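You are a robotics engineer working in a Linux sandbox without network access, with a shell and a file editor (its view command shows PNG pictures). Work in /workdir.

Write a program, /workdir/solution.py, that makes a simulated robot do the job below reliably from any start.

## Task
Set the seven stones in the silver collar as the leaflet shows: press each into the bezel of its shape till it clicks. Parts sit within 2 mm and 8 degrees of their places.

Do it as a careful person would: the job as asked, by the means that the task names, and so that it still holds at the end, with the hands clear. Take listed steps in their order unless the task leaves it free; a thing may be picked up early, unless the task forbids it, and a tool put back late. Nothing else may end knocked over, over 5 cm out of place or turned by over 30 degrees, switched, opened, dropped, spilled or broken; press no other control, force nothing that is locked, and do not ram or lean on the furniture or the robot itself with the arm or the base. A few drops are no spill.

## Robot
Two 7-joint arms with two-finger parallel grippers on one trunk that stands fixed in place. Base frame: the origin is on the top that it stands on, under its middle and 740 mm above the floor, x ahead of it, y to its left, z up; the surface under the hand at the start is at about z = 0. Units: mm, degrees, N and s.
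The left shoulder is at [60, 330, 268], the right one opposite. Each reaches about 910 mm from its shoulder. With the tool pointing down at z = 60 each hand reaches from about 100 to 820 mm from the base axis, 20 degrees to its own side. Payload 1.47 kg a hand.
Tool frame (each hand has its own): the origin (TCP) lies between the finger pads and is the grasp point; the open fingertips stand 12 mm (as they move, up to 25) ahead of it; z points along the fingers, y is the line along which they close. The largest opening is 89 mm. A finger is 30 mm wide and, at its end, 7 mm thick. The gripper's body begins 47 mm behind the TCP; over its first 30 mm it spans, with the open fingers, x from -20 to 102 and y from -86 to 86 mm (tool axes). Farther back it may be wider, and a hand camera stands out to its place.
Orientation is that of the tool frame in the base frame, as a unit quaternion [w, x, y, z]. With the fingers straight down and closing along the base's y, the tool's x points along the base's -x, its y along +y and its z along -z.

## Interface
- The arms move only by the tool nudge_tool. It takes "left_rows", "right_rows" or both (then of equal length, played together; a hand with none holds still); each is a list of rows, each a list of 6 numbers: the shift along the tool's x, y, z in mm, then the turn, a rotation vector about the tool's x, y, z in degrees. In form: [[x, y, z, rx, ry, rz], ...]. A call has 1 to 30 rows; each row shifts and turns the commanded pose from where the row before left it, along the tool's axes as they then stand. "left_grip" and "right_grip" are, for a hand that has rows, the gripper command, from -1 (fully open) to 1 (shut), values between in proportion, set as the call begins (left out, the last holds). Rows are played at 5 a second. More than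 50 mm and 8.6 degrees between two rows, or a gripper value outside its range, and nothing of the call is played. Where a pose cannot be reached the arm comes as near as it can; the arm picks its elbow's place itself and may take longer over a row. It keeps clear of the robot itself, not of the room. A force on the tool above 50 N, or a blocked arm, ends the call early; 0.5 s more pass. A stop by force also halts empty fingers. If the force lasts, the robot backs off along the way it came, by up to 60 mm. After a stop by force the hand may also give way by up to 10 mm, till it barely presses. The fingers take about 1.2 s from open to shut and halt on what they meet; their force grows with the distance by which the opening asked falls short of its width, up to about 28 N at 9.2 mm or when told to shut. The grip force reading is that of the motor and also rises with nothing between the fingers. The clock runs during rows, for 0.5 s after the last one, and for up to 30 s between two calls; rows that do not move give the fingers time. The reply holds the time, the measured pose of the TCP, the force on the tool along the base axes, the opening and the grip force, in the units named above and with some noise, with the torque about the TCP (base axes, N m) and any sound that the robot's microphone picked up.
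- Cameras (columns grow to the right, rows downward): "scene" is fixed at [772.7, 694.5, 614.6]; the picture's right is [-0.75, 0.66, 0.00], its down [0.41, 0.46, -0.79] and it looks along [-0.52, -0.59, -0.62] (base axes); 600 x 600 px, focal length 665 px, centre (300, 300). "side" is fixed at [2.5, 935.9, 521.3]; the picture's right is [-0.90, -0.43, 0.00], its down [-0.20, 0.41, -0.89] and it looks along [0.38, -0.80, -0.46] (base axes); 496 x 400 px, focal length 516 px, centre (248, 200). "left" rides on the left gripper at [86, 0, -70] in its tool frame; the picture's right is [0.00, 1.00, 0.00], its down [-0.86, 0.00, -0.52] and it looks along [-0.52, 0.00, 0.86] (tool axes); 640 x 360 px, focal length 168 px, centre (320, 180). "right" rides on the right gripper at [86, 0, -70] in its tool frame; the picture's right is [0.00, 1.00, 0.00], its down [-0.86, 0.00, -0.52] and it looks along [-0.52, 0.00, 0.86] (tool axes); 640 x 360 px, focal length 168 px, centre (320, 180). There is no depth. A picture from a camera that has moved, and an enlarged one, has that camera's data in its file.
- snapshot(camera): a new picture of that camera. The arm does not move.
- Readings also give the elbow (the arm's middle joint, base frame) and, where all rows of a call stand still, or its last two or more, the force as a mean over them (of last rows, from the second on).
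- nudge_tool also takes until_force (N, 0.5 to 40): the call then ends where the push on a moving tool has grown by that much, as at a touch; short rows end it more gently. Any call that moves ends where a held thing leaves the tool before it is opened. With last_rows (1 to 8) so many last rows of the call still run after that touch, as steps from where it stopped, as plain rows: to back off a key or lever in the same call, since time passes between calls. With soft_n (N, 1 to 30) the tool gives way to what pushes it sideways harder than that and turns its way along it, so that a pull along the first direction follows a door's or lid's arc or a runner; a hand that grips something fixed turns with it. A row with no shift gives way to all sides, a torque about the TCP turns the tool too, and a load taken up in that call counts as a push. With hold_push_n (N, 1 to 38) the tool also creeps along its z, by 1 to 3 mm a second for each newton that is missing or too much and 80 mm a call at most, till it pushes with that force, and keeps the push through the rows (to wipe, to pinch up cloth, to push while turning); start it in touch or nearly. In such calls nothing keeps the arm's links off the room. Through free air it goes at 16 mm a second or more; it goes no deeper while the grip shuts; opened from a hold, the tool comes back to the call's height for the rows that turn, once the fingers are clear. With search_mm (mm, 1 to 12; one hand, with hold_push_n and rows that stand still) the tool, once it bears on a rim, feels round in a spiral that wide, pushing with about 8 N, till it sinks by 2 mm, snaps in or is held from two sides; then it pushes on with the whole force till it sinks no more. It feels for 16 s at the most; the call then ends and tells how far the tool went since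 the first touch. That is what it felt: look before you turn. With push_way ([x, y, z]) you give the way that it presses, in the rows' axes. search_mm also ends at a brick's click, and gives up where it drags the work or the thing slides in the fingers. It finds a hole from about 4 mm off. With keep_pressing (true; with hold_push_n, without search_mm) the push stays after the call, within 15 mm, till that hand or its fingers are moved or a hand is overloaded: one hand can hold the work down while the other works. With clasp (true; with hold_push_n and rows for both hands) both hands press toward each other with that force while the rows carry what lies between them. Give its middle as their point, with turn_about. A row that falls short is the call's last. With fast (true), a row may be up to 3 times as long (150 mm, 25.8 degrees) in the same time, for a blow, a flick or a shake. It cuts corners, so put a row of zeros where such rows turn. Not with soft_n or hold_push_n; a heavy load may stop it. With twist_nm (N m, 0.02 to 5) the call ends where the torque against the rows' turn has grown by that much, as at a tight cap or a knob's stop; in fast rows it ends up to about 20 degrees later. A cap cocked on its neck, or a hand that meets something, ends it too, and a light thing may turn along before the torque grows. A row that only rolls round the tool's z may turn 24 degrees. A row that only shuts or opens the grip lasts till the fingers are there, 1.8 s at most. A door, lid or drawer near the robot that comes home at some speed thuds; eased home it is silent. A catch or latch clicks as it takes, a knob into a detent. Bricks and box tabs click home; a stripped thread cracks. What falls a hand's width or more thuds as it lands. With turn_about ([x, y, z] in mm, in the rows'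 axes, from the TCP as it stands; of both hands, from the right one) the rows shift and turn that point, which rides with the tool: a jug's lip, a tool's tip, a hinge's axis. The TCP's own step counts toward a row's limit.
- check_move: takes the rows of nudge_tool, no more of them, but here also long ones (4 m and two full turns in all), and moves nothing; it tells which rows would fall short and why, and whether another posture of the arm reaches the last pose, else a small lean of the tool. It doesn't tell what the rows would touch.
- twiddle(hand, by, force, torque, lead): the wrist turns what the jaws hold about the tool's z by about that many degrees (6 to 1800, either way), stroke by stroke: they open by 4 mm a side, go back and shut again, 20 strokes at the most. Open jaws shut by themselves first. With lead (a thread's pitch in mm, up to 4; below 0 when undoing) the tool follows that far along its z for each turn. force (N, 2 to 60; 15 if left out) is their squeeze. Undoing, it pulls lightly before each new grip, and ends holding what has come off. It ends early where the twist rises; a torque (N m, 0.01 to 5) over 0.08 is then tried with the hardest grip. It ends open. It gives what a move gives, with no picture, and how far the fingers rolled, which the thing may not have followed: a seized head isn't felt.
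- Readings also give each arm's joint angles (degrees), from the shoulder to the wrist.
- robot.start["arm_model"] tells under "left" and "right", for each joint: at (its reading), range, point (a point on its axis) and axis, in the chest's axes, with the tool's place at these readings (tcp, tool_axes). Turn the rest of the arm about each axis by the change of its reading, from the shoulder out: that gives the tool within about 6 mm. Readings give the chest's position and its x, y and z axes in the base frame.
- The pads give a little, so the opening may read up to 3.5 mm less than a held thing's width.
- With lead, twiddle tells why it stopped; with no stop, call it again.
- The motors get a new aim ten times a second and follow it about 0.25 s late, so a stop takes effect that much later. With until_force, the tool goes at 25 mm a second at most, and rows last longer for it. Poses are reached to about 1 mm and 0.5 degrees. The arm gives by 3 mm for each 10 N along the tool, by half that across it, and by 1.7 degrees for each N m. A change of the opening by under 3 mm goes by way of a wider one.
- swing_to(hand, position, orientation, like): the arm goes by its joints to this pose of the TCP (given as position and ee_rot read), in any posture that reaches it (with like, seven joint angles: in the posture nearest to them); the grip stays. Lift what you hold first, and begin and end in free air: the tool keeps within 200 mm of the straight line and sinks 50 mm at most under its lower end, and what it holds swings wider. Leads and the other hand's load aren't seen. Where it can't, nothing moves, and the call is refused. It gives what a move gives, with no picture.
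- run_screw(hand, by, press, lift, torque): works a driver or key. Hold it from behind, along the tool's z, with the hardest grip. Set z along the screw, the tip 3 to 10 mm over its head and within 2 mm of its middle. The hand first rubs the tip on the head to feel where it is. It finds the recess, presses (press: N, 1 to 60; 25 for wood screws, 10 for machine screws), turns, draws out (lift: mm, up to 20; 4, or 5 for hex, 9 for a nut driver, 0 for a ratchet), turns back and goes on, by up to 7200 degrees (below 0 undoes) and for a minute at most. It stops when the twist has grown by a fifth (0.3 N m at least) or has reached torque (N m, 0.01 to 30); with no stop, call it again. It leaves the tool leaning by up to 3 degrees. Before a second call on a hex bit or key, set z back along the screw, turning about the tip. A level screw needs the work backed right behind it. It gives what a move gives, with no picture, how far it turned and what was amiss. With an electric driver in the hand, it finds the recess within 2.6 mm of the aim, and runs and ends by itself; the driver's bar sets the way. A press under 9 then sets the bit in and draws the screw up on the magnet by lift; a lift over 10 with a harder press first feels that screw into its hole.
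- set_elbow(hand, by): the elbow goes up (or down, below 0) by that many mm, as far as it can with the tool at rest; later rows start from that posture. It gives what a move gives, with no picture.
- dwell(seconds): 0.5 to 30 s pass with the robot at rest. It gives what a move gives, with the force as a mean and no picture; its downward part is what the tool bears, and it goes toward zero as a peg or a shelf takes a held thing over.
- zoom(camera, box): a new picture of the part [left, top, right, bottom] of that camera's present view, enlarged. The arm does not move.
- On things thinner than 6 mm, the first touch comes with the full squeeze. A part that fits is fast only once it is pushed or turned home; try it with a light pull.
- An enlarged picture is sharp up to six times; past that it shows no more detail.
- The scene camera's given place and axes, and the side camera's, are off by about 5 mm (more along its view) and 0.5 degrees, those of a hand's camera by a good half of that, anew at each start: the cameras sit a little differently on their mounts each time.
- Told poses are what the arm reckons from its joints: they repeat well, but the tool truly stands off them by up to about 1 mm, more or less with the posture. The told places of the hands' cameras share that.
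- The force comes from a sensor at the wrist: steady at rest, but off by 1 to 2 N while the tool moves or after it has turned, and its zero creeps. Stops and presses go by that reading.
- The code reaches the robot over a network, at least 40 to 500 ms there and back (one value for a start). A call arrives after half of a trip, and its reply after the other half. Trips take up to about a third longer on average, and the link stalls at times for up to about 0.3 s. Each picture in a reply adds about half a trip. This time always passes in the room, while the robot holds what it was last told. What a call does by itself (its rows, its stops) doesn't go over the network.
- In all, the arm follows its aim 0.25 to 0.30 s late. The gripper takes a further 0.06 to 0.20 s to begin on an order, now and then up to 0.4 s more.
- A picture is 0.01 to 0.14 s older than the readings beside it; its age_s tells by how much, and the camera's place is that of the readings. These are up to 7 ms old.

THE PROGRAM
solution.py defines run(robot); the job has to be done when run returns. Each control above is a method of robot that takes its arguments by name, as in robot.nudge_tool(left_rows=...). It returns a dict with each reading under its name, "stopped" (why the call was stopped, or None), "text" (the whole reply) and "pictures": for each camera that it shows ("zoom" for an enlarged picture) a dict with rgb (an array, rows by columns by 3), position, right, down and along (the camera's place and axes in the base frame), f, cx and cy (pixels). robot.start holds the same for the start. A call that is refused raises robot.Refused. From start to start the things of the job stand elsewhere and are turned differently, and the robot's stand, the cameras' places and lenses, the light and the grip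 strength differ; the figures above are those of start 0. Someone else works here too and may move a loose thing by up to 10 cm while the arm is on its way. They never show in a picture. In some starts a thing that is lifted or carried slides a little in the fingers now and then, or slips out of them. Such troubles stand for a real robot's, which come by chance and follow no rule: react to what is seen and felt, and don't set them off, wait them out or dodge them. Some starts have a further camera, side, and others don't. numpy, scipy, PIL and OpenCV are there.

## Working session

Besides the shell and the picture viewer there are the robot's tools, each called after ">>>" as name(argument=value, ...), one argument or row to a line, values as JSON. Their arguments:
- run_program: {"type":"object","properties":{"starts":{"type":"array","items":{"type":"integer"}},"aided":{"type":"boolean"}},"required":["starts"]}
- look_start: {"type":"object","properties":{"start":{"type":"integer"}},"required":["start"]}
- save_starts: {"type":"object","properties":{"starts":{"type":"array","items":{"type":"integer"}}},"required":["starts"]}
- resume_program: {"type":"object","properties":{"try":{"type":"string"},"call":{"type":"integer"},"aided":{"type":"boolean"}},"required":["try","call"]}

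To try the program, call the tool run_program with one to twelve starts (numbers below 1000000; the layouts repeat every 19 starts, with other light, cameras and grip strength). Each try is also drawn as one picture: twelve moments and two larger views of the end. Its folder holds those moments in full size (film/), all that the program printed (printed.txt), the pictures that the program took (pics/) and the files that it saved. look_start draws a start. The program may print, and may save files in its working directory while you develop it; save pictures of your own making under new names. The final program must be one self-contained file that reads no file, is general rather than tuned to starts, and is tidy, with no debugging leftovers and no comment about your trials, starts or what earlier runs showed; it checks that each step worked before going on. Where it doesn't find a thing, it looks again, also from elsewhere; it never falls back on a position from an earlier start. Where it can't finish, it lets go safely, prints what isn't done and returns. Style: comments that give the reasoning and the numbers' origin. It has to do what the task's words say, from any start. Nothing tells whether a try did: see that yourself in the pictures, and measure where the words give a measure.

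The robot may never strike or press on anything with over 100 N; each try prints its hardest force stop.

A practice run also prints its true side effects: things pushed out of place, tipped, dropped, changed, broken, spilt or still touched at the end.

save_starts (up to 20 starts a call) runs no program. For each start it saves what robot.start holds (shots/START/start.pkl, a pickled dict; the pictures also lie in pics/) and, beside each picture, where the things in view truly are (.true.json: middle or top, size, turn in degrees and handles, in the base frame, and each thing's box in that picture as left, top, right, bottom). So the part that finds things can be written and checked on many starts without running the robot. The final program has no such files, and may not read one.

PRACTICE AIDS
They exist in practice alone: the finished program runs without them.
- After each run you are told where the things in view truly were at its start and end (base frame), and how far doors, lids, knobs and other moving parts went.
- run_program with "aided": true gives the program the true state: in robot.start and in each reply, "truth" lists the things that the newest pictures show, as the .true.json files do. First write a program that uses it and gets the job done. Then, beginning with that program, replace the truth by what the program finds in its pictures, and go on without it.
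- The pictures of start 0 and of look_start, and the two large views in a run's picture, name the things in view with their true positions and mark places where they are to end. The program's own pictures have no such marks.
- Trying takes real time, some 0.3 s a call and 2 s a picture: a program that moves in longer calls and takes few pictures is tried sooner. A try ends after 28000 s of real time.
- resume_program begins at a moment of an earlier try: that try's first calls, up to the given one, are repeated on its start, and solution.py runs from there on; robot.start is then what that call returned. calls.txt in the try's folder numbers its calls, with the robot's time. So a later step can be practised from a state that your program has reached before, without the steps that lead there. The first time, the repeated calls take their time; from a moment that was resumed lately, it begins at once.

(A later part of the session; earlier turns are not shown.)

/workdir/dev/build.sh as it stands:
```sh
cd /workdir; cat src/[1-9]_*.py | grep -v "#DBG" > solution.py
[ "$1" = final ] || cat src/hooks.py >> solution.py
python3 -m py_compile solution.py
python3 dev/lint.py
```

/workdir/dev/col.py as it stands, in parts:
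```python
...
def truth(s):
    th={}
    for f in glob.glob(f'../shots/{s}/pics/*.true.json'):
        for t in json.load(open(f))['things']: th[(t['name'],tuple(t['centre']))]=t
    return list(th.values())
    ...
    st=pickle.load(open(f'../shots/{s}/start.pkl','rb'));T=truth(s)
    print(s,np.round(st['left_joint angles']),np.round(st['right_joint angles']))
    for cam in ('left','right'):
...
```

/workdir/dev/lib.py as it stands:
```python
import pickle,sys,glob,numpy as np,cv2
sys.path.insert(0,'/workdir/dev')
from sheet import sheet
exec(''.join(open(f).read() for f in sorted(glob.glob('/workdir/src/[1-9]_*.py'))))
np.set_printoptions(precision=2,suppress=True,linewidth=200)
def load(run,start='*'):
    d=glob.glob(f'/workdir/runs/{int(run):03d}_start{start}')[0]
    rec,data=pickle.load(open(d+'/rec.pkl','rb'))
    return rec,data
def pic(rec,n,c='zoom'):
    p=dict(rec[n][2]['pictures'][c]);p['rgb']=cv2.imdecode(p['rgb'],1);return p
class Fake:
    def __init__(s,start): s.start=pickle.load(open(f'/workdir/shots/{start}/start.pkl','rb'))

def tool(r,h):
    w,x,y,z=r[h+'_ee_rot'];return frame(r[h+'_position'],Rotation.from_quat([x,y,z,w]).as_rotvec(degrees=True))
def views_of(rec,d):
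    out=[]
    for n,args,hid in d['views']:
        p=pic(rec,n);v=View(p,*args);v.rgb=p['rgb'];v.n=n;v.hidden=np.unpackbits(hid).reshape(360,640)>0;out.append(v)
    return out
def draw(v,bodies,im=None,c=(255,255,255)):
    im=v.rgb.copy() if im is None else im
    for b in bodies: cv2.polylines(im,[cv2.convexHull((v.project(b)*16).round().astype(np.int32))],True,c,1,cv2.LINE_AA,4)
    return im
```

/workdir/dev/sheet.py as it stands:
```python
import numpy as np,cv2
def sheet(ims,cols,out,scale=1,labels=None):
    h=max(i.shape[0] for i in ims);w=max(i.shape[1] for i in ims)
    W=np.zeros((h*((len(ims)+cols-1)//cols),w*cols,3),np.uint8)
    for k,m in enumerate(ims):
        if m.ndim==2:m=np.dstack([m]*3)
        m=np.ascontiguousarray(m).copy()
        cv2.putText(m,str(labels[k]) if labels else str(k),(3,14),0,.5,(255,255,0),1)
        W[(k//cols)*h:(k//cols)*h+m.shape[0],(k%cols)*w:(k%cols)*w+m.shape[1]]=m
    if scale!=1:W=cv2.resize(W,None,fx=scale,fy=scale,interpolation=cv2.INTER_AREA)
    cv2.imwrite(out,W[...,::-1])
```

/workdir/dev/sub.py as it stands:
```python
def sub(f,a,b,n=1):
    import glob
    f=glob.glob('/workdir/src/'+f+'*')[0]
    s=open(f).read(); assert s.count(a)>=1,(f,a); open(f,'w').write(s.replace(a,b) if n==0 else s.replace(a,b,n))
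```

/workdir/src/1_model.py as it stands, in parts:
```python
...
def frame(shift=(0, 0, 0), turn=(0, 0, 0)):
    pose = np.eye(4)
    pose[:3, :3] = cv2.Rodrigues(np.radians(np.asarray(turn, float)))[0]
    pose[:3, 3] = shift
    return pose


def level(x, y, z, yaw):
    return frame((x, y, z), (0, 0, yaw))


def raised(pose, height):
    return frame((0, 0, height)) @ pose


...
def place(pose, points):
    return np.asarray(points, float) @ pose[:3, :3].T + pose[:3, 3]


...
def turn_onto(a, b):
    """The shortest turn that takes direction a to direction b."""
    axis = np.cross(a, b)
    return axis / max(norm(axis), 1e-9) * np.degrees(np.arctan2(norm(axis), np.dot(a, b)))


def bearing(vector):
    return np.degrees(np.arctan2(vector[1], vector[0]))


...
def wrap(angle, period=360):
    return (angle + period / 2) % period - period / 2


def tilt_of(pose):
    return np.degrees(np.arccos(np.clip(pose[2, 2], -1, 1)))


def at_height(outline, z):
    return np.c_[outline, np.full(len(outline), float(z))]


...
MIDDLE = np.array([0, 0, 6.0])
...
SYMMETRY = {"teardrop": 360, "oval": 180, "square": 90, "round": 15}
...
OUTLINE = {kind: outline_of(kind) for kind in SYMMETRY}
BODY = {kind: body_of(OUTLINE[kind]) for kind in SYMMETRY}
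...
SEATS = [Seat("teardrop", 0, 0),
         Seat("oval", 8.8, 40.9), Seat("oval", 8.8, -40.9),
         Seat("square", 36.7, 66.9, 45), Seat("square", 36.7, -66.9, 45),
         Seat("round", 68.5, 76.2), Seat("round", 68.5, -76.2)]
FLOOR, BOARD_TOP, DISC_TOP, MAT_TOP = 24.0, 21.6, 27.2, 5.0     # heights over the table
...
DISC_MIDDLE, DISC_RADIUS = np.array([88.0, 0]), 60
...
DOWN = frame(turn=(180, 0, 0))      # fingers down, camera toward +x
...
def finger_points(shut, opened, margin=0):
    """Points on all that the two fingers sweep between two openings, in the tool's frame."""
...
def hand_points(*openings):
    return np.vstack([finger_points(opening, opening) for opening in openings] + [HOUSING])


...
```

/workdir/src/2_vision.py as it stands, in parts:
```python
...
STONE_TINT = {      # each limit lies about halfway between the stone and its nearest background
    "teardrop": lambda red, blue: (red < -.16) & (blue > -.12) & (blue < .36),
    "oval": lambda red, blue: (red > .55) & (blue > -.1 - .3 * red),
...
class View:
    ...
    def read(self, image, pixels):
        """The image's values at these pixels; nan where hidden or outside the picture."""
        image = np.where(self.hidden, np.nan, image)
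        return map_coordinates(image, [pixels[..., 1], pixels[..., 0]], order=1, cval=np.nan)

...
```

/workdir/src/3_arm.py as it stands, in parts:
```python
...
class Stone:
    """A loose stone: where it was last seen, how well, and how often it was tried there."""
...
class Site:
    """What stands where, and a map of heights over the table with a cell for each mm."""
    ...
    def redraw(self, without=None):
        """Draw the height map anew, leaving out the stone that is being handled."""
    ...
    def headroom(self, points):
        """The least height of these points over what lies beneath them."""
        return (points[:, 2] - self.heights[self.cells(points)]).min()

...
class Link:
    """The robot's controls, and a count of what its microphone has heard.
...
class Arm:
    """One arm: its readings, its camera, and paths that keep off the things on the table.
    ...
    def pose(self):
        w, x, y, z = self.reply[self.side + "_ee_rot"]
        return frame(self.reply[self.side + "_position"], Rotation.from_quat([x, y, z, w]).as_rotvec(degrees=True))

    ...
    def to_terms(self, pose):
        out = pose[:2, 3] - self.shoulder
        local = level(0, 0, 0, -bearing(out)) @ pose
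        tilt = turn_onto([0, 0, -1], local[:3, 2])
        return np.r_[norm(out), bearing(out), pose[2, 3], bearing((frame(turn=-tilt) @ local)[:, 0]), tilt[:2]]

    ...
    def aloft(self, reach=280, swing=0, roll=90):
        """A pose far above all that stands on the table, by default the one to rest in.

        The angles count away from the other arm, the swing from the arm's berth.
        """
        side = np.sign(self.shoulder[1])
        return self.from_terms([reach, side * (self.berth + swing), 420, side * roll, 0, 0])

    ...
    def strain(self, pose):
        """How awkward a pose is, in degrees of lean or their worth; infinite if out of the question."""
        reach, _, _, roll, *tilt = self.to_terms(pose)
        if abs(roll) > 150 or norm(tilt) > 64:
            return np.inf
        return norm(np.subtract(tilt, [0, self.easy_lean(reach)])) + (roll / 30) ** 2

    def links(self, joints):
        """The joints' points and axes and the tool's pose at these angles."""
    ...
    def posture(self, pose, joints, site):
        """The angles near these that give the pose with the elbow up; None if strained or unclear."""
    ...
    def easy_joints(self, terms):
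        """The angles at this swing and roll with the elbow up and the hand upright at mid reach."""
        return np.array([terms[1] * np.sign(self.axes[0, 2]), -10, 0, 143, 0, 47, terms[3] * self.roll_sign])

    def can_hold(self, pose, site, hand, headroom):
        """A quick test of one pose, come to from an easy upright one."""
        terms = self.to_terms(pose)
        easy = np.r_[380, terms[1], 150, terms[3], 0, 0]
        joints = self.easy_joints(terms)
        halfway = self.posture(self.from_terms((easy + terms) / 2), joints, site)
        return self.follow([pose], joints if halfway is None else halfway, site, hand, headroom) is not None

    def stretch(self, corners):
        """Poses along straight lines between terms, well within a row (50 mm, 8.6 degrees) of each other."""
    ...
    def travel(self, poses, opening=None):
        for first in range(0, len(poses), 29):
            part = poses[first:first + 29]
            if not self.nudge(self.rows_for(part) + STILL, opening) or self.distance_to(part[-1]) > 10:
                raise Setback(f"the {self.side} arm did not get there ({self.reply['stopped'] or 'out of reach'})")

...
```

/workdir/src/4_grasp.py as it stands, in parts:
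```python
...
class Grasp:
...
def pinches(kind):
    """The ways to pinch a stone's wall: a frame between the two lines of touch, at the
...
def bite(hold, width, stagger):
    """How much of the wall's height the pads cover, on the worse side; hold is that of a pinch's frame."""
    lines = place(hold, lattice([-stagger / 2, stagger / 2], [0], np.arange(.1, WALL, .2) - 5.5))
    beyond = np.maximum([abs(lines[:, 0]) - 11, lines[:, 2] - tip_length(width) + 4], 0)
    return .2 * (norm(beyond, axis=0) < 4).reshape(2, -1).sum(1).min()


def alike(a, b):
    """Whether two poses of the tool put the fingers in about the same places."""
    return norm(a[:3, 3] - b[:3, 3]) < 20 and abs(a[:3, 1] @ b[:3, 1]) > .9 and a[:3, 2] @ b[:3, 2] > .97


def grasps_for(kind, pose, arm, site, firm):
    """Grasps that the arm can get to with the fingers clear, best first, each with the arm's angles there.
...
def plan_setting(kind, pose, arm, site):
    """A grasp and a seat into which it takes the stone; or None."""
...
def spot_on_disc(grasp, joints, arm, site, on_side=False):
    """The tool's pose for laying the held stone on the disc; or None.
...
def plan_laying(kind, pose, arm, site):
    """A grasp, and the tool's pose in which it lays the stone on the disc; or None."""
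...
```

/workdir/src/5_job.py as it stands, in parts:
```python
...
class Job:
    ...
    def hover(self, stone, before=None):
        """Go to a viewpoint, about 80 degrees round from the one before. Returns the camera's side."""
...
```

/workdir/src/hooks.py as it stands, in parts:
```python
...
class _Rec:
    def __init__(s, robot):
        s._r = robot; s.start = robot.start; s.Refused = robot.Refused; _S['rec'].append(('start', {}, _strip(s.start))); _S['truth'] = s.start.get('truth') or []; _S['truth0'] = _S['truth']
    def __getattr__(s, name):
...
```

```bash
cd /workdir/dev && cat > t4.py <<'EOF'
# offline planning for overturned / on-side stones
from lib import *
import json,time
from col import truth
Arm.confirms=lambda s,p:True;Arm.raise_elbow=lambda s:None
rng=np.random.default_rng(int(sys.argv[2]) if sys.argv[2:] else 0)
def rest(kind,pose,site):
    "let it settle: base, or side"
    t=tilt_of(pose);c=place(pose,MIDDLE)
    if t<55: p=level(*c,bearing(pose[:,0]))@frame(-MIDDLE)
    else:
        z=np.r_[pose[:2,2],0];z/=norm(z)
        p=frame(c,turn_onto(pose[:3,2],z));p[:3,:3]=p[:3,:3]@pose[:3,:3]
        com=np.r_[-2.2 if kind=='teardrop' else 0,0]
        h=lambda a:-(place(p@level(0,0,0,a),at_height(OUTLINE[kind]-com,0))[:,2].min()-c[2])
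        a=0
        if kind!='round':
            for _ in range(100):
                a=min((a,a+7.5,a-7.5),key=h)
            a=min(np.arange(a-7,a+7,.2),key=h)
        p=p@level(0,0,0,a)@frame(-MIDDLE)
    return raised(p,-site.headroom(place(p,BODY[kind])))
for it in range(int(sys.argv[1])):
    st=int(rng.integers(19))
    T=truth(st); T=list(T.values()) if isinstance(T,dict) else T
    R=Fake(st);arms=[Arm(Link(R),'left'),Arm(Link(R),'right')]
    c=[t for t in T if 'collar' in t['name']][0];l=[t for t in T if 'leaflet' in t['name']][0]
    collar=level(*c['centre'][:2],24,c['yaw']+90)@frame((-61.5,0,0));leaf=level(*l['centre'][:2],0,l['yaw']+90)@frame((-96.5,0,0))
    site=Site(collar,leaf,[a.shoulder for a in arms])
    k=list(SYMMETRY)[it%4]
    site.filled=SEATS[:[s.kind for s in SEATS].index(k)]
    t=[t for t in T if t['name'].startswith(k)][0]
    f=rng.random()**2
    xy=np.array(t['centre'][:2])*(1-f)+f*collar[:2,3]+rng.normal(size=2)*30
    p=level(*xy,40,rng.random()*360)@DOWN;site.redraw()
    p=raised(p,-site.headroom(place(p,BODY[k])))
    job=Job(R);job.arms=arms;job.site=site
    out=[]
    for a in arms:
        def trav(poses,opening=None,a=a):
            j=a.joints
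            for p in poses:
                jj=a.posture(p,j,site);j=j if jj is None else jj
            a.reply=dict(a.reply);a.reply[a.side+'_position']=poses[-1][:3,3];a.reply[a.side+'_ee_rot']=np.roll(Rotation.from_matrix(poses[-1][:3,:3]).as_quat(),1);a.reply[a.side+'_joint angles']=j
        a.travel=trav;a.travel(a.stretch([a.to_terms(a.pose),a.to_terms(a.aloft())]));a.reply[a.side+"_joint angles"]=a.posture(a.aloft(),a.easy_joints(a.to_terms(a.aloft())),site)
    a=min(arms,key=lambda a:norm(a.shoulder-xy));job.arm=a
    for step in range(4):
        s=Stone(k,place(p,BODY[k]).mean(0));t0=time.time()
        try: r1=job.hover(s);r2=job.hover(s,r1)
        except Setback as e: out.append('NOVIEW')
        pl=plan_setting(k,p,a,site)
        if pl: out.append('set');break
        pl=plan_laying(k,p,a,site)
        if not pl: out.append(f'NONE {time.time()-t0:.0f}s');break
        g,goal=pl;q=goal@g.hold
        sg=lambda T:(180-tilt_of(T))*np.sign(T[2,0])
        out.append(f"pick {sg(g.tool):.0f} y{g.tool[2,1]:.1f} w{g.width} lay {sg(goal):.0f} tilt {tilt_of(q):.0f} {time.time()-t0:.0f}s")
        p=rest(k,q,site)
    print(st,k[:2],xy.round(),' | '.join(out),flush=True)
EOF
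timeout 500 python3 t4.py 12; nproc
```

```text
16 te [333. -66.] NONE 2s
12 ov [337. 123.] NONE 2s
10 sq [282.  55.] NONE 2s
17 ro [595.  88.] NONE 2s
1 te [ 227. -309.] NONE 2s
5 ov [438. 220.] NONE 2s
15 sq [404.  63.] NONE 2s
18 ro [365. 187.] NONE 2s
8 te [315. 147.] NONE 2s
9 ov [381. 290.] NONE 2s
6 sq [504. 262.] NONE 2s
16 ro [279. 194.] NONE 2s
2
```

```bash
cd /workdir/dev && python3 - <<'EOF'
from sub import sub
sub('4','''    options = []
    for number, (middle''','''    options = []
    tilt_to_lay = 90 if tilt_of(pose) > 120 else 25
    for number, (middle''')
sub('4','''            if strain > 90 or abs(rough[2, 1]) > .55:
                continue
            strain += 40 * sum(alike(rough, miss) for miss in site.misses)
''','''            lean_to_lay = lean - np.clip(lean, -tilt_to_lay, tilt_to_lay)
            if strain > 90 or abs(rough[2, 1]) > .55 or not LEANS[0] <= lean_to_lay <= LEANS[-1]:
                continue
            strain += lean_to_lay ** 2 / 90 + 40 * sum(alike(rough, miss) for miss in site.misses)
''')
sub('4','''set ones too
''','''set ones too
LEANS = range(-35, 61, 5)   # about the line of closing; beyond, the camera or the gripper's body meets the ground
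''')
sub('4','range(0, 360, 15), range(-60, 61, 5))','range(0, 360, 15), LEANS)')
EOF
timeout 500 python3 t4.py 12
```

```text
16 te [333. -66.] pick 55 y-0.0 w26.9 lay -35 tilt 90 1s | NONE 0s
12 ov [337. 123.] NONE 3s
10 sq [282.  55.] pick -50 y-0.0 w21.0 lay 40 tilt 90 1s | pick -25 y0.0 w21.0 lay 30 tilt 35 0s | set
17 ro [595.  88.] NONE 3s
1 te [ 227. -309.] NONE 3s
5 ov [438. 220.] NONE 3s
15 sq [404.  63.] pick 55 y-0.0 w27.2 lay -30 tilt 95 3s | pick 30 y0.0 w21.0 lay -35 tilt 25 0s | set
18 ro [365. 187.] NONE 3s
8 te [315. 147.] pick 55 y-0.0 w26.9 lay -35 tilt 90 1s | NONE 0s
9 ov [381. 290.] NONE 3s
6 sq [504. 262.] NONE 1s
16 ro [279. 194.] NONE 3s
```

```bash
cd /workdir/dev && python3 - <<'EOF'
from sub import sub
sub('4','''def alike(a, b):''','''def fall_from(grasp, lean):
    """How far the stone falls if it is let go at this lean, with a corner of the fingers 1 over the ground."""
    up = (DOWN @ frame(turn=(0, lean, 0)))[2, :3]
    lowest = (place(grasp.hold, BODY[grasp.kind]) @ up).min()
    return max(lowest - (finger_points(grasp.width, grasp.width, 1.2) @ up).min() + 1, 0)


def alike(a, b):''')
sub('4','''                tool = axes @ frame((aside, 0, depth))
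                held = bite(inv(tool), width, stagger)
                cost = strain + stagger + 1.5 * abs(aside) - 8 * min(held, 6) + .1 * abs(lean)
                if held > 1.9:      # room inside and outside the open fingers is welcome, but not a must
                    options += [(cost - 3 * play - 5 * margin, (number, lean), margin,
                                 Grasp(kind, pose @ middle @ tool, inv(middle @ tool), width, width + play))
                                for play, margin in ((10, 4.5), (10, 1.2), (5, 1.2))]
''','''                tool = axes @ frame((aside, 0, depth + stagger / 2 * abs(axes[0, 2])))
                grasp = Grasp(kind, pose @ middle @ tool, inv(middle @ tool), width, width)
                held, fall = bite(inv(tool), width, stagger), fall_from(grasp, lean_to_lay)
                cost = strain + stagger + 1.5 * abs(aside) - 8 * min(held, 6) + .1 * abs(lean) + 15 * fall
                if held > 1.9 and fall < FALL:
                    # Room inside and outside the open fingers is welcome, but not a must.
                    options += [(cost - 3 * play - 5 * margin, (number, lean), margin,
                                 replace(grasp, opening=width + play))
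                                for play, margin in ((10, 4.5), (10, 1.2), (5, 1.2))]
''')
sub('4','''meets the ground
''','''meets the ground
FALL = 5        # the most that a stone may be let fall, where the fingers' corners keep it off the ground
''')
sub('4','''        tilt = tilt_of(pose)
        if tilt < 35 or on_side and 80 < tilt < 98:''','''        tilt, fall = tilt_of(pose), fall_from(grasp, lean)
        if fall < FALL and (tilt < 38 or on_side and 78 < tilt < 93):''')
sub('4','''                goal = frame(np.r_[tool[:2, 3] - body.mean(0)[:2] + aside, DISC_TOP - body[:, 2].min()]) @ tool
                options.append((arm.strain(goal) + 2 * tilt + (unturned / 30) ** 2 + norm(aside), goal))''','''                shift = np.r_[tool[:2, 3] - body.mean(0)[:2] + aside, DISC_TOP + fall - body[:, 2].min()]
                goal = frame(shift) @ tool
                options.append((arm.strain(goal) + 2 * tilt + 15 * fall + (unturned / 30) ** 2 + norm(aside), goal))''')
EOF
sed -i 's/tilt {tilt_of(q):.0f} /tilt {tilt_of(q):.0f} fall {place(q,BODY[k])[:,2].min()-DISC_TOP:.1f} at {place(g.hold,[0,0,4.25])[[0,2]]-[0,tip_length(g.width)]} /' t4.py
timeout 500 python3 t4.py 16
```

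```text
16 te [333. -66.] pick 55 y-0.0 w26.9 lay -35 tilt 90 fall 0.0 at [ 1.28 -4.52] 1s | pick 60 y0.0 w34.2 lay 0 tilt 30 fall -0.0 at [-4.94 -7.84] 0s | set
12 ov [337. 123.] pick 60 y-0.0 w19.9 lay -30 tilt 90 fall -0.0 at [-8.92 -2.03] 1s | pick 30 y0.0 w28.0 lay -35 tilt 25 fall 0.0 at [1.08 0.32] 0s | set
10 sq [282.  55.] pick -50 y-0.0 w21.0 lay 45 tilt 85 fall 0.0 at [-0.96 -1.1 ] 1s | pick -30 y0.0 w21.0 lay 30 tilt 30 fall 0.0 at [-1.08 -0.78] 0s | set
17 ro [595.  88.] pick -40 y-0.0 w18.0 lay 60 tilt 80 fall 0.0 at [-5.8  -1.26] 1s | pick -15 y0.0 w18.0 lay 50 tilt 25 fall 0.0 at [-6.21 -1.08] 0s | set
1 te [ 227. -309.] pick -40 y-0.0 w26.9 lay 55 tilt 85 fall 0.2 at [ 8.86 -2.36] 1s | pick -5 y0.0 w34.2 lay 50 tilt 35 fall 2.1 at [ -6.69 -10.4 ] 0s | set
5 ov [438. 220.] pick 60 y-0.0 w28.0 lay -30 tilt 90 fall 2.8 at [-8.92 -0.93] 1s | pick 30 y0.0 w28.0 lay -35 tilt 25 fall 0.0 at [1.08 0.32] 0s | set
15 sq [404.  63.] pick 55 y-0.0 w27.2 lay -35 tilt 90 fall 1.0 at [-8.98 -1.02] 1s | pick 30 y0.0 w21.0 lay -30 tilt 30 fall 0.0 at [ 1.08 -0.78] 0s | set
18 ro [365. 187.] pick 60 y-0.0 w18.0 lay -30 tilt 90 fall 3.7 at [-8.92 -0.93] 1s | pick 55 y0.0 w18.0 lay -10 tilt 25 fall 0.0 at [-9.28 -1.58] 0s | set
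8 te [315. 147.] pick 55 y-0.0 w26.9 lay -35 tilt 90 fall 0.0 at [-8.98 -2.12] 1s | pick 45 y-0.0 w34.2 lay -10 tilt 35 fall 0.5 at [-5.49 -7.76] 0s | set
9 ov [381. 290.] pick 55 y-0.0 w20.6 lay -35 tilt 90 fall 2.4 at [-8.98 -2.9 ] 1s | pick 30 y0.0 w28.0 lay -35 tilt 25 fall 0.0 at [1.08 0.32] 0s | set
6 sq [504. 262.] NONE 1s
16 ro [279. 194.] pick -40 y-0.0 w18.0 lay 60 tilt 80 fall -0.0 at [-5.8  -1.26] 1s | pick -15 y0.0 w18.0 lay 50 tilt 25 fall 0.0 at [-6.21 -1.08] 0s | set
12 te [ 454. -132.] pick -30 y0.0 w26.9 lay 60 tilt 90 fall -0.0 at [ 4.37 -1.38] 1s | pick -5 y0.0 w34.2 lay 50 tilt 35 fall 2.1 at [ -6.69 -10.4 ] 0s | set
6 ov [156.  19.] pick 60 y-0.0 w19.9 lay -30 tilt 90 fall -0.0 at [-8.92 -2.03] 1s | pick 30 y0.0 w28.0 lay -35 tilt 25 fall 0.0 at [1.08 0.32] 0s | set
11 sq [303. 337.] pick -40 y-0.0 w27.2 lay 50 tilt 90 fall 2.1 at [ 4.2  -1.26] 1s | pick -30 y-0.0 w21.0 lay 30 tilt 30 fall 0.0 at [-1.08 -0.78] 0s | set
11 ro [369. 270.] pick 60 y-0.0 w18.0 lay -30 tilt 90 fall 3.7 at [-8.92 -0.93] 1s | pick 30 y0.0 w18.0 lay -30 tilt 30 fall 0.0 at [ 1.08 -0.78] 0s | set
```

```bash
cd /workdir/dev && python3 - <<'EOF'
from sub import sub
sub('4','''def grasps_for(kind, pose, arm, site, firm):''','''def grasps_for(kind, pose, arm, site, tilt_to_lay=0):''')
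sub('4','''    A firm grasp, fit for pressing, is squarely across the stone's narrowest width and upright on it.
    """
    options = []
    tilt_to_lay = 90 if tilt_of(pose) > 120 else 25
''','''    They allow the stone to be let go at that tilt or less. For a tilt of 0 they are firm and
    fit for pressing: squarely across the stone's narrowest width, and upright on it.
    """
    options, firm = [], tilt_to_lay == 0
''')
sub('4','grasps_for(kind, pose, arm, site, firm=True)','grasps_for(kind, pose, arm, site)')
sub('4','cost = strain + stagger + 1.5','cost = strain + width + stagger + 1.5')
sub('4','def spot_on_disc(grasp, joints, arm, site, on_side=False):','def spot_on_disc(grasp, joints, arm, site, tilt_to_lay=180):')
sub('4','''
    Let go at a tilt of 30, a stone falls on its base. The hand leans only so far, so
    one that lay upside down may have to be put on its side first.
''','''
    Let go at a tilt of up to 35, a stone settles on its base. On its side it
    stands only if let go within about 10 degrees of that, and so on its dome.
''')
sub('4','if fall < FALL and (tilt < 38 or on_side and 78 < tilt < 93):','if fall < FALL and tilt < tilt_to_lay + 13 and (tilt < 38 or 78 < tilt < 93 or tilt > 168):')
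sub('4','''    """A grasp, and the tool's pose in which it lays the stone on the disc; or None."""
    for grasp, joints in islice(grasps_for(kind, pose, arm, site, firm=False), 40):
        goal = spot_on_disc(grasp, joints, arm, site, on_side=tilt_of(pose) > 120)
        if goal is not None:
            return grasp, goal
    return None
''','''    """A grasp, and the tool's pose in which it lays the stone on the disc; or None.

    The hand leans only so far, so a stone that is upside down is put on its side first.
    Where there is no room to lean, it goes to the disc the way it lies.
    """
    for tilt_to_lay in (25, 90, 180)[:1 + round(tilt_of(pose) / 90)]:
        for grasp, joints in islice(grasps_for(kind, pose, arm, site, tilt_to_lay), 40):
            goal = spot_on_disc(grasp, joints, arm, site, tilt_to_lay)
            if goal is not None:
                return grasp, goal
    return None
''')
sub('5',', on_side=True)',')')
EOF
sed -i 's/    if t<55: p=level/    if t>125: p=level(*c,bearing(pose[:,0]))@DOWN@frame(-MIDDLE)\n    elif t<55: p=level/' t4.py
timeout 550 python3 t4.py 48 | sed 's/ at \[[^]]*\]//g; s/ y-\?0.0//g; s/fall -\?0.0//g'
```

```text
16 te [333. -66.] pick 55 w26.9 lay -35 tilt 90  1s | pick 60 w34.2 lay 0 tilt 30  0s | set
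12 ov [337. 123.] pick 60 w19.9 lay -30 tilt 90  1s | pick 30 w28.0 lay -35 tilt 25  0s | set
10 sq [282.  55.] pick -50 w21.0 lay 45 tilt 85  1s | pick -30 w21.0 lay 30 tilt 30  0s | set
17 ro [595.  88.] pick -40 w18.0 lay 60 tilt 80  1s | pick -15 w18.0 lay 50 tilt 25  0s | set
1 te [ 227. -309.] pick -40 w26.9 lay 55 tilt 85 fall 0.2 1s | pick -5 w34.2 lay 50 tilt 35 fall 2.1 0s | set
5 ov [438. 220.] pick 60 w28.0 lay -30 tilt 90 fall 2.8 1s | pick 30 w28.0 lay -35 tilt 25  0s | set
15 sq [404.  63.] pick 55 w27.2 lay -35 tilt 90 fall 1.0 1s | pick 30 w21.0 lay -30 tilt 30  0s | set
18 ro [365. 187.] pick 60 w18.0 lay -30 tilt 90 fall 3.7 1s | pick 55 w18.0 lay -10 tilt 25  0s | set
8 te [315. 147.] pick 55 w26.9 lay -35 tilt 90  1s | pick 45 w34.2 lay -10 tilt 35 fall 0.5 0s | set
9 ov [381. 290.] pick 55 w20.6 lay -35 tilt 90 fall 2.4 1s | pick 30 w28.0 lay -35 tilt 25  0s | set
6 sq [504. 262.] NONE 3s
16 ro [279. 194.] pick -40 w18.0 lay 60 tilt 80  1s | pick -15 w18.0 lay 50 tilt 25  0s | set
12 te [ 454. -132.] pick -30 w26.9 lay 60 tilt 90  1s | pick -5 w34.2 lay 50 tilt 35 fall 2.1 0s | set
6 ov [156.  19.] pick 60 w19.9 lay -30 tilt 90  1s | pick 30 w28.0 lay -35 tilt 25  0s | set
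11 sq [303. 337.] pick -40 w27.2 lay 50 tilt 90 fall 2.1 1s | pick -30 w21.0 lay 30 tilt 30  0s | set
11 ro [369. 270.] pick 60 w18.0 lay -30 tilt 90 fall 3.7 1s | pick 30 w18.0 lay -30 tilt 30  0s | set
7 te [373. -99.] pick -30 w26.9 lay 60 tilt 90  1s | pick -5 w34.2 lay 50 tilt 35 fall 2.1 0s | set
8 ov [329. 321.] pick -40 w19.9 lay 50 tilt 90 fall 1.8 1s | pick -20 w28.0 lay 50 tilt 20 fall 0.2 0s | set
4 sq [327.  64.] pick 60 w26.5 lay -30 tilt 90 fall 1.5 1s | pick 30 w21.0 lay -30 tilt 30  0s | set
14 ro [354. 184.] pick 60 w18.0 lay -30 tilt 90 fall 3.7 1s | pick 55 w18.0 lay -10 tilt 25  0s | set
16 te [292.  10.] pick 55 w26.9 lay -35 tilt 90  1s | pick 45 w34.2 lay -10 tilt 35 fall 0.5 0s | set
0 ov [315. 168.] pick -40 w19.9 lay 60 tilt 80  1s | pick -20 w28.0 lay 50 tilt 20 fall 0.2 0s | set
6 sq [385.  86.] pick -30 w27.2 lay 60 tilt 90  1s | pick -30 w21.0 lay 30 tilt 30  0s | set
4 ro [364. 113.] pick 60 w18.0 lay -30 tilt 90 fall 3.7 1s | pick 55 w18.0 lay -10 tilt 25  0s | set
3 te [ 467. -255.] pick -30 w26.9 lay 60 tilt 90  1s | pick -5 w34.2 lay 50 tilt 35 fall 2.1 0s | set
11 ov [385. 378.] pick 60 w19.9 lay -30 tilt 90  1s | pick 30 w28.0 lay -35 tilt 25  0s | set
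11 sq [346. 308.] pick 55 w27.2 lay -35 tilt 90 fall 1.0 1s | pick 30 w21.0 lay -30 tilt 30  0s | set
1 ro [188. 198.] pick -15 w18.0 lay -5 tilt 170  2s | pick 60 w18.0 lay -30 tilt 90 fall 3.7 1s | pick 40 w18.0 lay -25 tilt 25  0s | set
2 te [213. -65.] pick -30 w26.9 lay 60 tilt 90  1s | pick -5 w34.2 lay 50 tilt 35 fall 2.1 0s | set
2 ov [158. 180.] pick -30 w19.9 lay 60 tilt 90 fall 3.9 1s | pick -20 w28.0 lay 50 tilt 20 fall 0.2 0s | set
15 sq [358.  23.] pick 60 w27.2 lay -30 tilt 90  1s | pick 30 w21.0 lay -30 tilt 30  0s | set
11 ro [355. 181.] pick -35 w18.0 lay 60 tilt 85  1s | pick -15 w18.0 lay 50 tilt 25  0s | set
17 te [403.  23.] pick -30 w26.9 lay 60 tilt 90  1s | pick -5 w34.2 lay 50 tilt 35 fall 2.1 0s | set
0 ov [466. 418.] pick 60 w26.2 lay -30 tilt 90 fall 4.0 1s | pick 0 w28.0 lay -10 tilt 80  1s | pick 0 w28.0 lay -10 tilt 80  1s | pick 0 w28.0 lay -10 tilt 80  1s
18 sq [314. -45.] pick -35 w21.0 lay 60 tilt 85  1s | pick -30 w21.0 lay 30 tilt 30  0s | set
13 ro [343. 168.] pick 60 w18.0 lay -30 tilt 90 fall 3.7 1s | pick 55 w18.0 lay -10 tilt 25  0s | set
13 te [195. 112.] pick -30 w26.9 lay 60 tilt 90  1s | pick -5 w34.2 lay 50 tilt 35 fall 2.1 0s | set
14 ov [169. 169.] pick -30 w19.9 lay 60 tilt 90 fall 3.9 1s | pick -20 w28.0 lay 50 tilt 20 fall 0.2 0s | set
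1 sq [210.  42.] pick 0 w21.0 lay -10 tilt 170  2s | pick 60 w27.2 lay -30 tilt 90  1s | pick 30 w21.0 lay -30 tilt 30  0s | set
3 ro [233.  24.] pick 60 w18.0 lay -30 tilt 90 fall 3.7 1s | pick 55 w18.0 lay -10 tilt 25  0s | set
10 te [338. -93.] pick -30 w26.9 lay 60 tilt 90  1s | pick -5 w34.2 lay 50 tilt 35 fall 2.1 0s | set
2 ov [242. 118.] pick -35 w19.9 lay 60 tilt 85  1s | pick -20 w28.0 lay 50 tilt 20 fall 0.2 0s | set
14 sq [101.  75.] pick -30 w27.2 lay 60 tilt 90 fall 4.3 1s | pick -30 w21.0 lay 30 tilt 30  0s | set
9 ro [143. 180.] pick -20 w18.0 lay -10 tilt 170  2s | pick 60 w18.0 lay -30 tilt 90 fall 3.7 1s | pick 50 w18.0 lay -10 tilt 30  0s | set
18 te [ 451. -294.] pick -30 w26.9 lay 60 tilt 90  1s | pick -5 w34.2 lay 50 tilt 35 fall 2.1 0s | set
6 ov [239.  66.] pick 0 w19.9 lay -10 tilt 170  2s | pick -40 w19.9 lay 50 tilt 90 fall 1.8 1s | pick -20 w28.0 lay 50 tilt 20 fall 0.2 0s | set
10 sq [247. 191.] pick -30 w27.2 lay 60 tilt 90  1s | pick -30 w21.0 lay 30 tilt 30  0s | set
14 ro [320. 277.] pick 0 w18.0 lay -10 tilt 170  2s | pick 60 w18.0 lay -30 tilt 90 fall 3.7 1s | pick 55 w18.0 lay -10 tilt 25  0s | set
```

```bash
cd /workdir/dev && python3 - <<'EOF'
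from sub import sub
sub('4','''            unturned = wrap(bearing(pose[:, 0]) - bearing(site.collar[:, 0])) if grasp.kind == "teardrop" else 0
''','''            # For the next grasp, a teardrop should head like its bezel, and a dome face away from the leaflet.
            ahead = -pose[:, 2] if 78 < tilt < 93 else pose[:, 0] if grasp.kind == "teardrop" else site.collar[:, 0]
            unturned = wrap(bearing(ahead) - bearing(site.collar[:, 0]))
''')
EOF
sed -i 's/^    job=Job(R)/    if site.leaflet_gap(place(p,BODY[k]))<1: continue\n    job=Job(R)/' t4.py
timeout 550 python3 t4.py 120 > t4.txt; wc -l t4.txt; grep -v "| set$" t4.txt | sed 's/ at \[[^]]*\]//g; s/ y-\?0.0//g; s/fall -\?0.0//g'; awk -F'|' '{print NF}' t4.txt | sort | uniq -c; bash build.sh; sed -n 55,72p ../runs/013_start5/calls.txt | cut -c1-150
```

```text
118 t4.txt
0 ov [466. 418.] pick 60 w26.2 lay -30 tilt 90 fall 4.0 1s | pick 0 w28.0 lay -10 tilt 80  1s | pick 0 w28.0 lay -10 tilt 80  1s | pick 0 w28.0 lay -10 tilt 80  1s
0 ov [358. 301.] pick 55 w20.6 lay -35 tilt 90  1s | pick 0 w28.0 lay -10 tilt 80  1s | pick 0 w28.0 lay -10 tilt 80  1s | pick 0 w28.0 lay -10 tilt 80  1s
0 sq [239. 313.] pick -15 w21.0 lay -5 tilt 170  2s | pick 60 w27.2 lay -30 tilt 90  1s | pick -0 w21.0 lay -10 tilt 80  1s | pick 0 w21.0 lay -10 tilt 80  1s
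    101 3
     17 4
55 102.6 s nudge_tool
56 104.1 s nudge_tool
57 105.6 s nudge_tool
58 107.5 s nudge_tool
59 108.8 s nudge_tool
60 110.1 s nudge_tool
61 110.4 s check_move
62 112.5 s nudge_tool
63 112.8 s zoom
64 113.4 s check_move
65 114.9 s nudge_tool
66 115.2 s zoom
67 115.8 s zoom
68 116.3 s check_move
69 119.6 s nudge_tool
70 120.0 s zoom
71 121.6 s check_move
72 122.0 s check_move
```

```bash
cd /workdir/dev && sed 's/^    job=Job(R)/    if not (st==0 and k=="oval" and xy[0]>460): continue\n    job=Job(R)/' t4.py > t5.py && cat >> t5.py <<'EOF'
    print(collar,leaf,p,a.side)
    for g,j in islice(grasps_for(k,p,a,site,25),6): print(a.to_terms(g.tool),180-tilt_of(g.hold))
    for yaw in range(0,360,30):
        print(yaw,''.join('.X'[a.can_hold(site.board @ level(*DISC_MIDDLE, 12, yaw) @ DOWN @ frame(turn=(0, lean, 0))@frame((0,0,-24)),site,hand_points(20),0)] for lean in LEANS))
    break
EOF
python3 t5.py 60
```

```text
0 ov [466. 418.] pick 60 y-0.0 w26.2 lay -30 tilt 90 fall 4.0 at [-8.92 -3.66] 1s | pick 0 y-0.0 w28.0 lay -10 tilt 80 fall 0.0 at [ 1.25 -3.8 ] 1s | pick 0 y0.0 w28.0 lay -10 tilt 80 fall 0.0 at [ 1.25 -3.8 ] 1s | pick 0 y0.0 w28.0 lay -10 tilt 80 fall 0.0 at [ 1.25 -3.8 ] 1s
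[[  1.    0.    0.  301.5]
 [  0.    1.    0.  170. ]
 [  0.    0.    1.   24. ]
 [  0.    0.    0.    1. ]] [[  1.    -0.07   0.   500.74]
 [  0.07   1.     0.   217.27]
 [  0.     0.     1.     0.  ]
 [  0.     0.     0.     1.  ]] [[  0.26  -0.    -0.97 398.17]
 [  0.97  -0.     0.26 167.68]
 [ -0.    -1.     0.    37.16]
 [  0.     0.     0.     1.  ]] left
0 ..XXXXXXXXXXXXX.....
30 .XXXXXXXXXXXXXX.....
60 XXXXXXXXXXXXXXX.....
90 XXXXXXXXXXXXXXX.....
120 XXXXXXXXXXXXXXX.....
150 ...X................
180 XXXXXXXXXXXXXXX.....
210 XXXXXXXXXXXXXXX.....
240 XXXXXXXXXXXXXXX.....
270 XXXXXXXXXXXXXXX.....
300 XXXXXXXXXXXXXXX.....
330 XXXXXXXXXXXXXX......
```

```bash
cd /workdir/dev && sed -i '$d' t5.py && cat >> t5.py <<'EOF'
    oc,orr=a.can_hold,a.route
    def ch(*x):
        r=oc(*x);print('hold',a.to_terms(x[0]),r);return r
    def rt(*x):
        r=orr(*x);print('route',a.to_terms(x[0]),a.to_terms(x[1]),x[2],r is not None);return r
    a.can_hold=ch;a.route=rt
    list(islice(grasps_for(k,p,a,site,25),1))
    for number, (middle, width, stagger) in enumerate(pinches(k)):
        print(number,width,round(stagger,1),(p@middle)[2,1].round(2),end=' ; ')
    break
EOF
python3 t5.py 60 | tail -n +20 | head -40
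```

```text
240 XXXXXXXXXXXXXXX.....
270 XXXXXXXXXXXXXXX.....
300 XXXXXXXXXXXXXXX.....
330 XXXXXXXXXXXXXX......
hold [357.63 -26.15  58.61  11.15   5.8  -29.43] True
hold [335.   -26.91  98.61  11.91   6.19 -29.35] False
hold [356.46 -26.19  56.55  11.19   6.79 -34.33] False
hold [359.2  -26.1   59.26  11.1    9.63 -49.06] False
hold [358.61 -26.12  58.51  11.12   7.71 -39.25] False
hold [358.31 -26.13  57.55  11.13  10.62 -53.97] False
hold [356.61 -26.18  56.45  11.18  11.64 -58.86] True
hold [288.96 -28.85  96.45  13.85  14.36 -58.26] False
hold [357.66 -26.15  56.58  11.15   8.7  -44.15] False
0 19.9 0.0 -1.0 ; 1 20.6 4.6 -0.97 ; 2 22.2 7.4 -0.87 ; 3 24.3 7.8 -0.71 ; 4 26.2 6.3 -0.5 ; 5 27.5 3.5 -0.26 ; 6 28.0 0.0 0.0 ; 7 27.5 3.5 0.26 ; 8 26.2 6.3 0.5 ; 9 24.3 7.8 0.71 ; 10 22.2 7.4 0.87 ; 11 20.6 4.6 0.97 ; 12 19.9 0.0 1.0 ; 13 20.6 4.6 0.97 ; 14 22.2 7.4 0.87 ; 15 24.3 7.8 0.71 ; 16 26.2 6.3 0.5 ; 17 27.5 3.5 0.26 ; 18 28.0 0.0 -0.0 ; 19 27.5 3.5 -0.26 ; 20 26.2 6.3 -0.5 ; 21 24.3 7.8 -0.71 ; 22 22.2 7.4 -0.87 ; 23 20.6 4.6 -0.97 ; 
```

```bash
cd /workdir/dev && python3 - <<'EOF'
from sub import sub
sub('4','''            # For the next grasp, a teardrop should head like its bezel, and a dome face away from the leaflet.
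            ahead = -pose[:, 2] if 78 < tilt < 93 else pose[:, 0] if grasp.kind == "teardrop" else site.collar[:, 0]
            unturned = wrap(bearing(ahead) - bearing(site.collar[:, 0]))
''','''            if 78 < tilt < 93:      # next, the hand will lean toward the dome, which it does best sideways
                unturned = wrap(bearing(pose[:, 2]) - bearing(tool[:2, 3] - arm.shoulder) - 90, 180)
            else:                   # the wrist may not get round to every heading of the teardrop
                unturned = wrap(bearing(pose[:, 0]) - bearing(site.collar[:, 0])) * (grasp.kind == "teardrop")
''')
EOF
timeout 570 python3 t4.py 120 > t4.txt; wc -l t4.txt; grep -v "| set$" t4.txt | sed 's/ at \[[^]]*\]//g; s/ y-\?0.0//g; s/fall -\?0.0//g'; awk -F'|' '{print NF}' t4.txt | sort | uniq -c; bash build.sh
```

```text
118 t4.txt
    106 3
     12 4
```

>>> resume_program(
  try="013_start5",
  call=62,
  aided=true,
)

```text
start 5: the program ran to its end; ended at 113 s after 0 calls; force stops 0; side effects: none; picture: runs/014_start5/film.png
truly, at the start (base frame, mm): teardrop stone middle [166.0, -27.0, 6.0], turned -24.0 degrees; oval stone middle [490.0, 323.0, 11.0], turned 104.0 degrees; oval stone middle [461.0, -137.0, 6.0], turned -130.0 degrees; square stone middle [150.0, 217.0, 6.0], turned 100.0 degrees; square stone middle [337.0, -127.0, 11.0], turned -33.0 degrees; round stone middle [372.0, 447.0, 6.0], turned -143.0 degrees; round stone middle [361.0, 315.0, 9.0], turned 130.0 degrees; beige stone mat middle [446.0, 310.0, 3.0], turned -119.0 degrees; silver collar middle [363.0, 70.0, 25.0], turned -90.0 degrees; beige stone mat middle [336.0, -173.0, 3.0], turned -87.0 degrees; leaflet middle [630.0, -36.0, 133.0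], turned -89.0 degrees; green stock tub middle [681.0, 470.0, 35.0], turned -90.0 degrees
truly, at the end (base frame, mm): teardrop stone middle [215.0, -31.0, 6.0], turned 173.0 degrees; oval stone middle [490.0, 323.0, 11.0], turned 104.0 degrees; oval stone middle [461.0, -137.0, 6.0], turned -130.0 degrees; square stone middle [150.0, 217.0, 6.0], turned 100.0 degrees; square stone middle [337.0, -127.0, 11.0], turned -33.0 degrees; round stone middle [372.0, 447.0, 6.0], turned -143.0 degrees; round stone middle [361.0, 315.0, 9.0], turned 130.0 degrees; silver collar middle [363.0, 70.0, 25.0], turned -90.0 degrees; beige stone mat middle [336.0, -173.0, 3.0], turned -87.0 degrees; beige stone mat middle [446.0, 310.0, 3.0], turned -119.0 degrees; leaflet middle [630.0, -36.0, 133.0], turned -89.0 degrees
CRASH
```

```bash
cd /workdir; tail -20 runs/014_start5/log.txt; cd dev; python3 -c "
from lib import *
rec,_=load(14,5);print(rec[0][2].keys(), rec[0][2]['pictures'].keys())"
```

```text
[0 0s] CRASH Traceback (most recent call last):
  File "solution.py", line 1576, in run
    try: _run(_Rec(robot))
         ~~~~^^^^^^^^^^^^^
  File "solution.py", line 1475, in run
    job = Job(robot)
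  File "solution.py", line 1159, in __init__
    self.arms = [Arm(self.link, "left"), Arm(self.link, "right")]
                 ~~~^^^^^^^^^^^^^^^^^^^
  File "solution.py", line 732, in __init__
    self.lens = View(start["pictures"][side])
                     ~~~~~~~~~~~~~~~~~^^^^^^
KeyError: 'left'

[0 0s] end real 0 cpu 0
dict_keys(['stopped', 'text', 'time', 'left_position', 'left_ee_rot', 'left_ft_force', 'left_ft_torque', 'left_grip_width', 'left_grasp_force', 'left_joint angles', 'left_elbow', 'right_position', 'right_ee_rot', 'right_ft_force', 'right_ft_torque', 'right_grip_width', 'right_grasp_force', 'right_joint angles', 'right_elbow', "right joints allow a turn about the tool's z of", 'chest position', 'chest axes', 'truth', 'pictures', 'arm_model']) dict_keys([])
```

```bash
cd /workdir/dev; python3 -c "
from lib import *
rec,_=load(14,5);r=rec[0][2];print(r['arm_model']['right']['at'],r['right_joint angles'],r['arm_model']['right']['tcp'])"
python3 - <<'EOF'
p='/workdir/src/hooks.py';s=open(p).read()
s=s.replace("s._r = robot; s.start = robot.start; s.Refused","s._r = robot; s.start = dict(robot.start)\n        if 'left' not in s.start['pictures'] or 'right' not in s.start['pictures']: s.start['pictures'] = {c: robot.snapshot(camera=c)['pictures'][c] for c in ('left', 'right')}\n        s.Refused")
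open(p,'w').write(s)
EOF
bash build.sh
```

```text
[61.68, -25.29, -23.56, 122.84, -9.95, 80.74, -138.2] [29.9, -12.4, 41.0, 154.9, 14.2, 35.7, 27.6] [366.4, -137.7, 58.8]
```

>>> resume_program(
  try="013_start5",
  call=62,
  aided=true,
)

```text
start 5: the program ran to its end; ended at 236 s after 54 calls; force stops 0; side effects: none; picture: runs/015_start5/film.png
truly, at the start (base frame, mm): teardrop stone middle [166.0, -27.0, 6.0], turned -24.0 degrees; oval stone middle [490.0, 323.0, 11.0], turned 104.0 degrees; oval stone middle [461.0, -137.0, 6.0], turned -130.0 degrees; square stone middle [150.0, 217.0, 6.0], turned 100.0 degrees; square stone middle [337.0, -127.0, 11.0], turned -33.0 degrees; round stone middle [372.0, 447.0, 6.0], turned -143.0 degrees; round stone middle [361.0, 315.0, 9.0], turned 130.0 degrees; beige stone mat middle [446.0, 310.0, 3.0], turned -119.0 degrees; silver collar middle [363.0, 70.0, 25.0], turned -90.0 degrees; beige stone mat middle [336.0, -173.0, 3.0], turned -87.0 degrees; leaflet middle [630.0, -36.0, 133.0], turned -89.0 degrees; green stock tub middle [681.0, 470.0, 35.0], turned -90.0 degrees
truly, at the end (base frame, mm): teardrop stone middle [215.0, -31.0, 6.0], turned 173.0 degrees; oval stone middle [490.0, 323.0, 11.0], turned 104.0 degrees; oval stone middle [461.0, -137.0, 6.0], turned -130.0 degrees; square stone middle [150.0, 217.0, 6.0], turned 100.0 degrees; square stone middle [337.0, -127.0, 11.0], turned -33.0 degrees; round stone middle [372.0, 447.0, 6.0], turned -143.0 degrees; round stone middle [361.0, 315.0, 9.0], turned 130.0 degrees
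Not done: the collar and its leaflet were not found. Not set: teardrop, oval, oval, square, square, round, round.
```

```bash
cd /workdir/dev; python3 - <<'EOF'
from sub import sub
sub('3','''        self.zero_tool = self.pose
''','''        self.zero_tool = np.eye(4)
        self.zero_tool = inv(self.links(self.joints)[2]) @ self.pose    # so that the model gives the present pose
''')
EOF
bash build.sh
```

```text
(no output)
```

>>> resume_program(
  try="013_start5",
  call=62,
  aided=true,
)

```text
start 5: the program ran to its end; ended at 645 s after 338 calls; force stops 0; side effects: none; picture: runs/016_start5/film.png
truly, at the start (base frame, mm): teardrop stone middle [166.0, -27.0, 6.0], turned -24.0 degrees; oval stone middle [490.0, 323.0, 11.0], turned 104.0 degrees; oval stone middle [461.0, -137.0, 6.0], turned -130.0 degrees; square stone middle [150.0, 217.0, 6.0], turned 100.0 degrees; square stone middle [337.0, -127.0, 11.0], turned -33.0 degrees; round stone middle [372.0, 447.0, 6.0], turned -143.0 degrees; round stone middle [361.0, 315.0, 9.0], turned 130.0 degrees; beige stone mat middle [446.0, 310.0, 3.0], turned -119.0 degrees; silver collar middle [363.0, 70.0, 25.0], turned -90.0 degrees; beige stone mat middle [336.0, -173.0, 3.0], turned -87.0 degrees; leaflet middle [630.0, -36.0, 133.0], turned -89.0 degrees; green stock tub middle [681.0, 470.0, 35.0], turned -90.0 degrees
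truly, at the end (base frame, mm): teardrop stone middle [297.0, 70.0, 31.0], turned -91.0 degrees; oval stone middle [311.0, 111.0, 31.0], turned 90.0 degrees; oval stone middle [311.0, 29.0, 31.0], turned -86.0 degrees; square stone middle [339.0, 137.0, 31.0], turned 90.0 degrees; square stone middle [338.0, 3.0, 31.0], turned 0.0 degrees; round stone middle [371.0, 146.0, 31.0], turned -160.0 degrees; round stone middle [370.0, -6.0, 31.0], turned 105.0 degrees
Trying again: the round stone is not where it was expected.
All seven stones are set.
```

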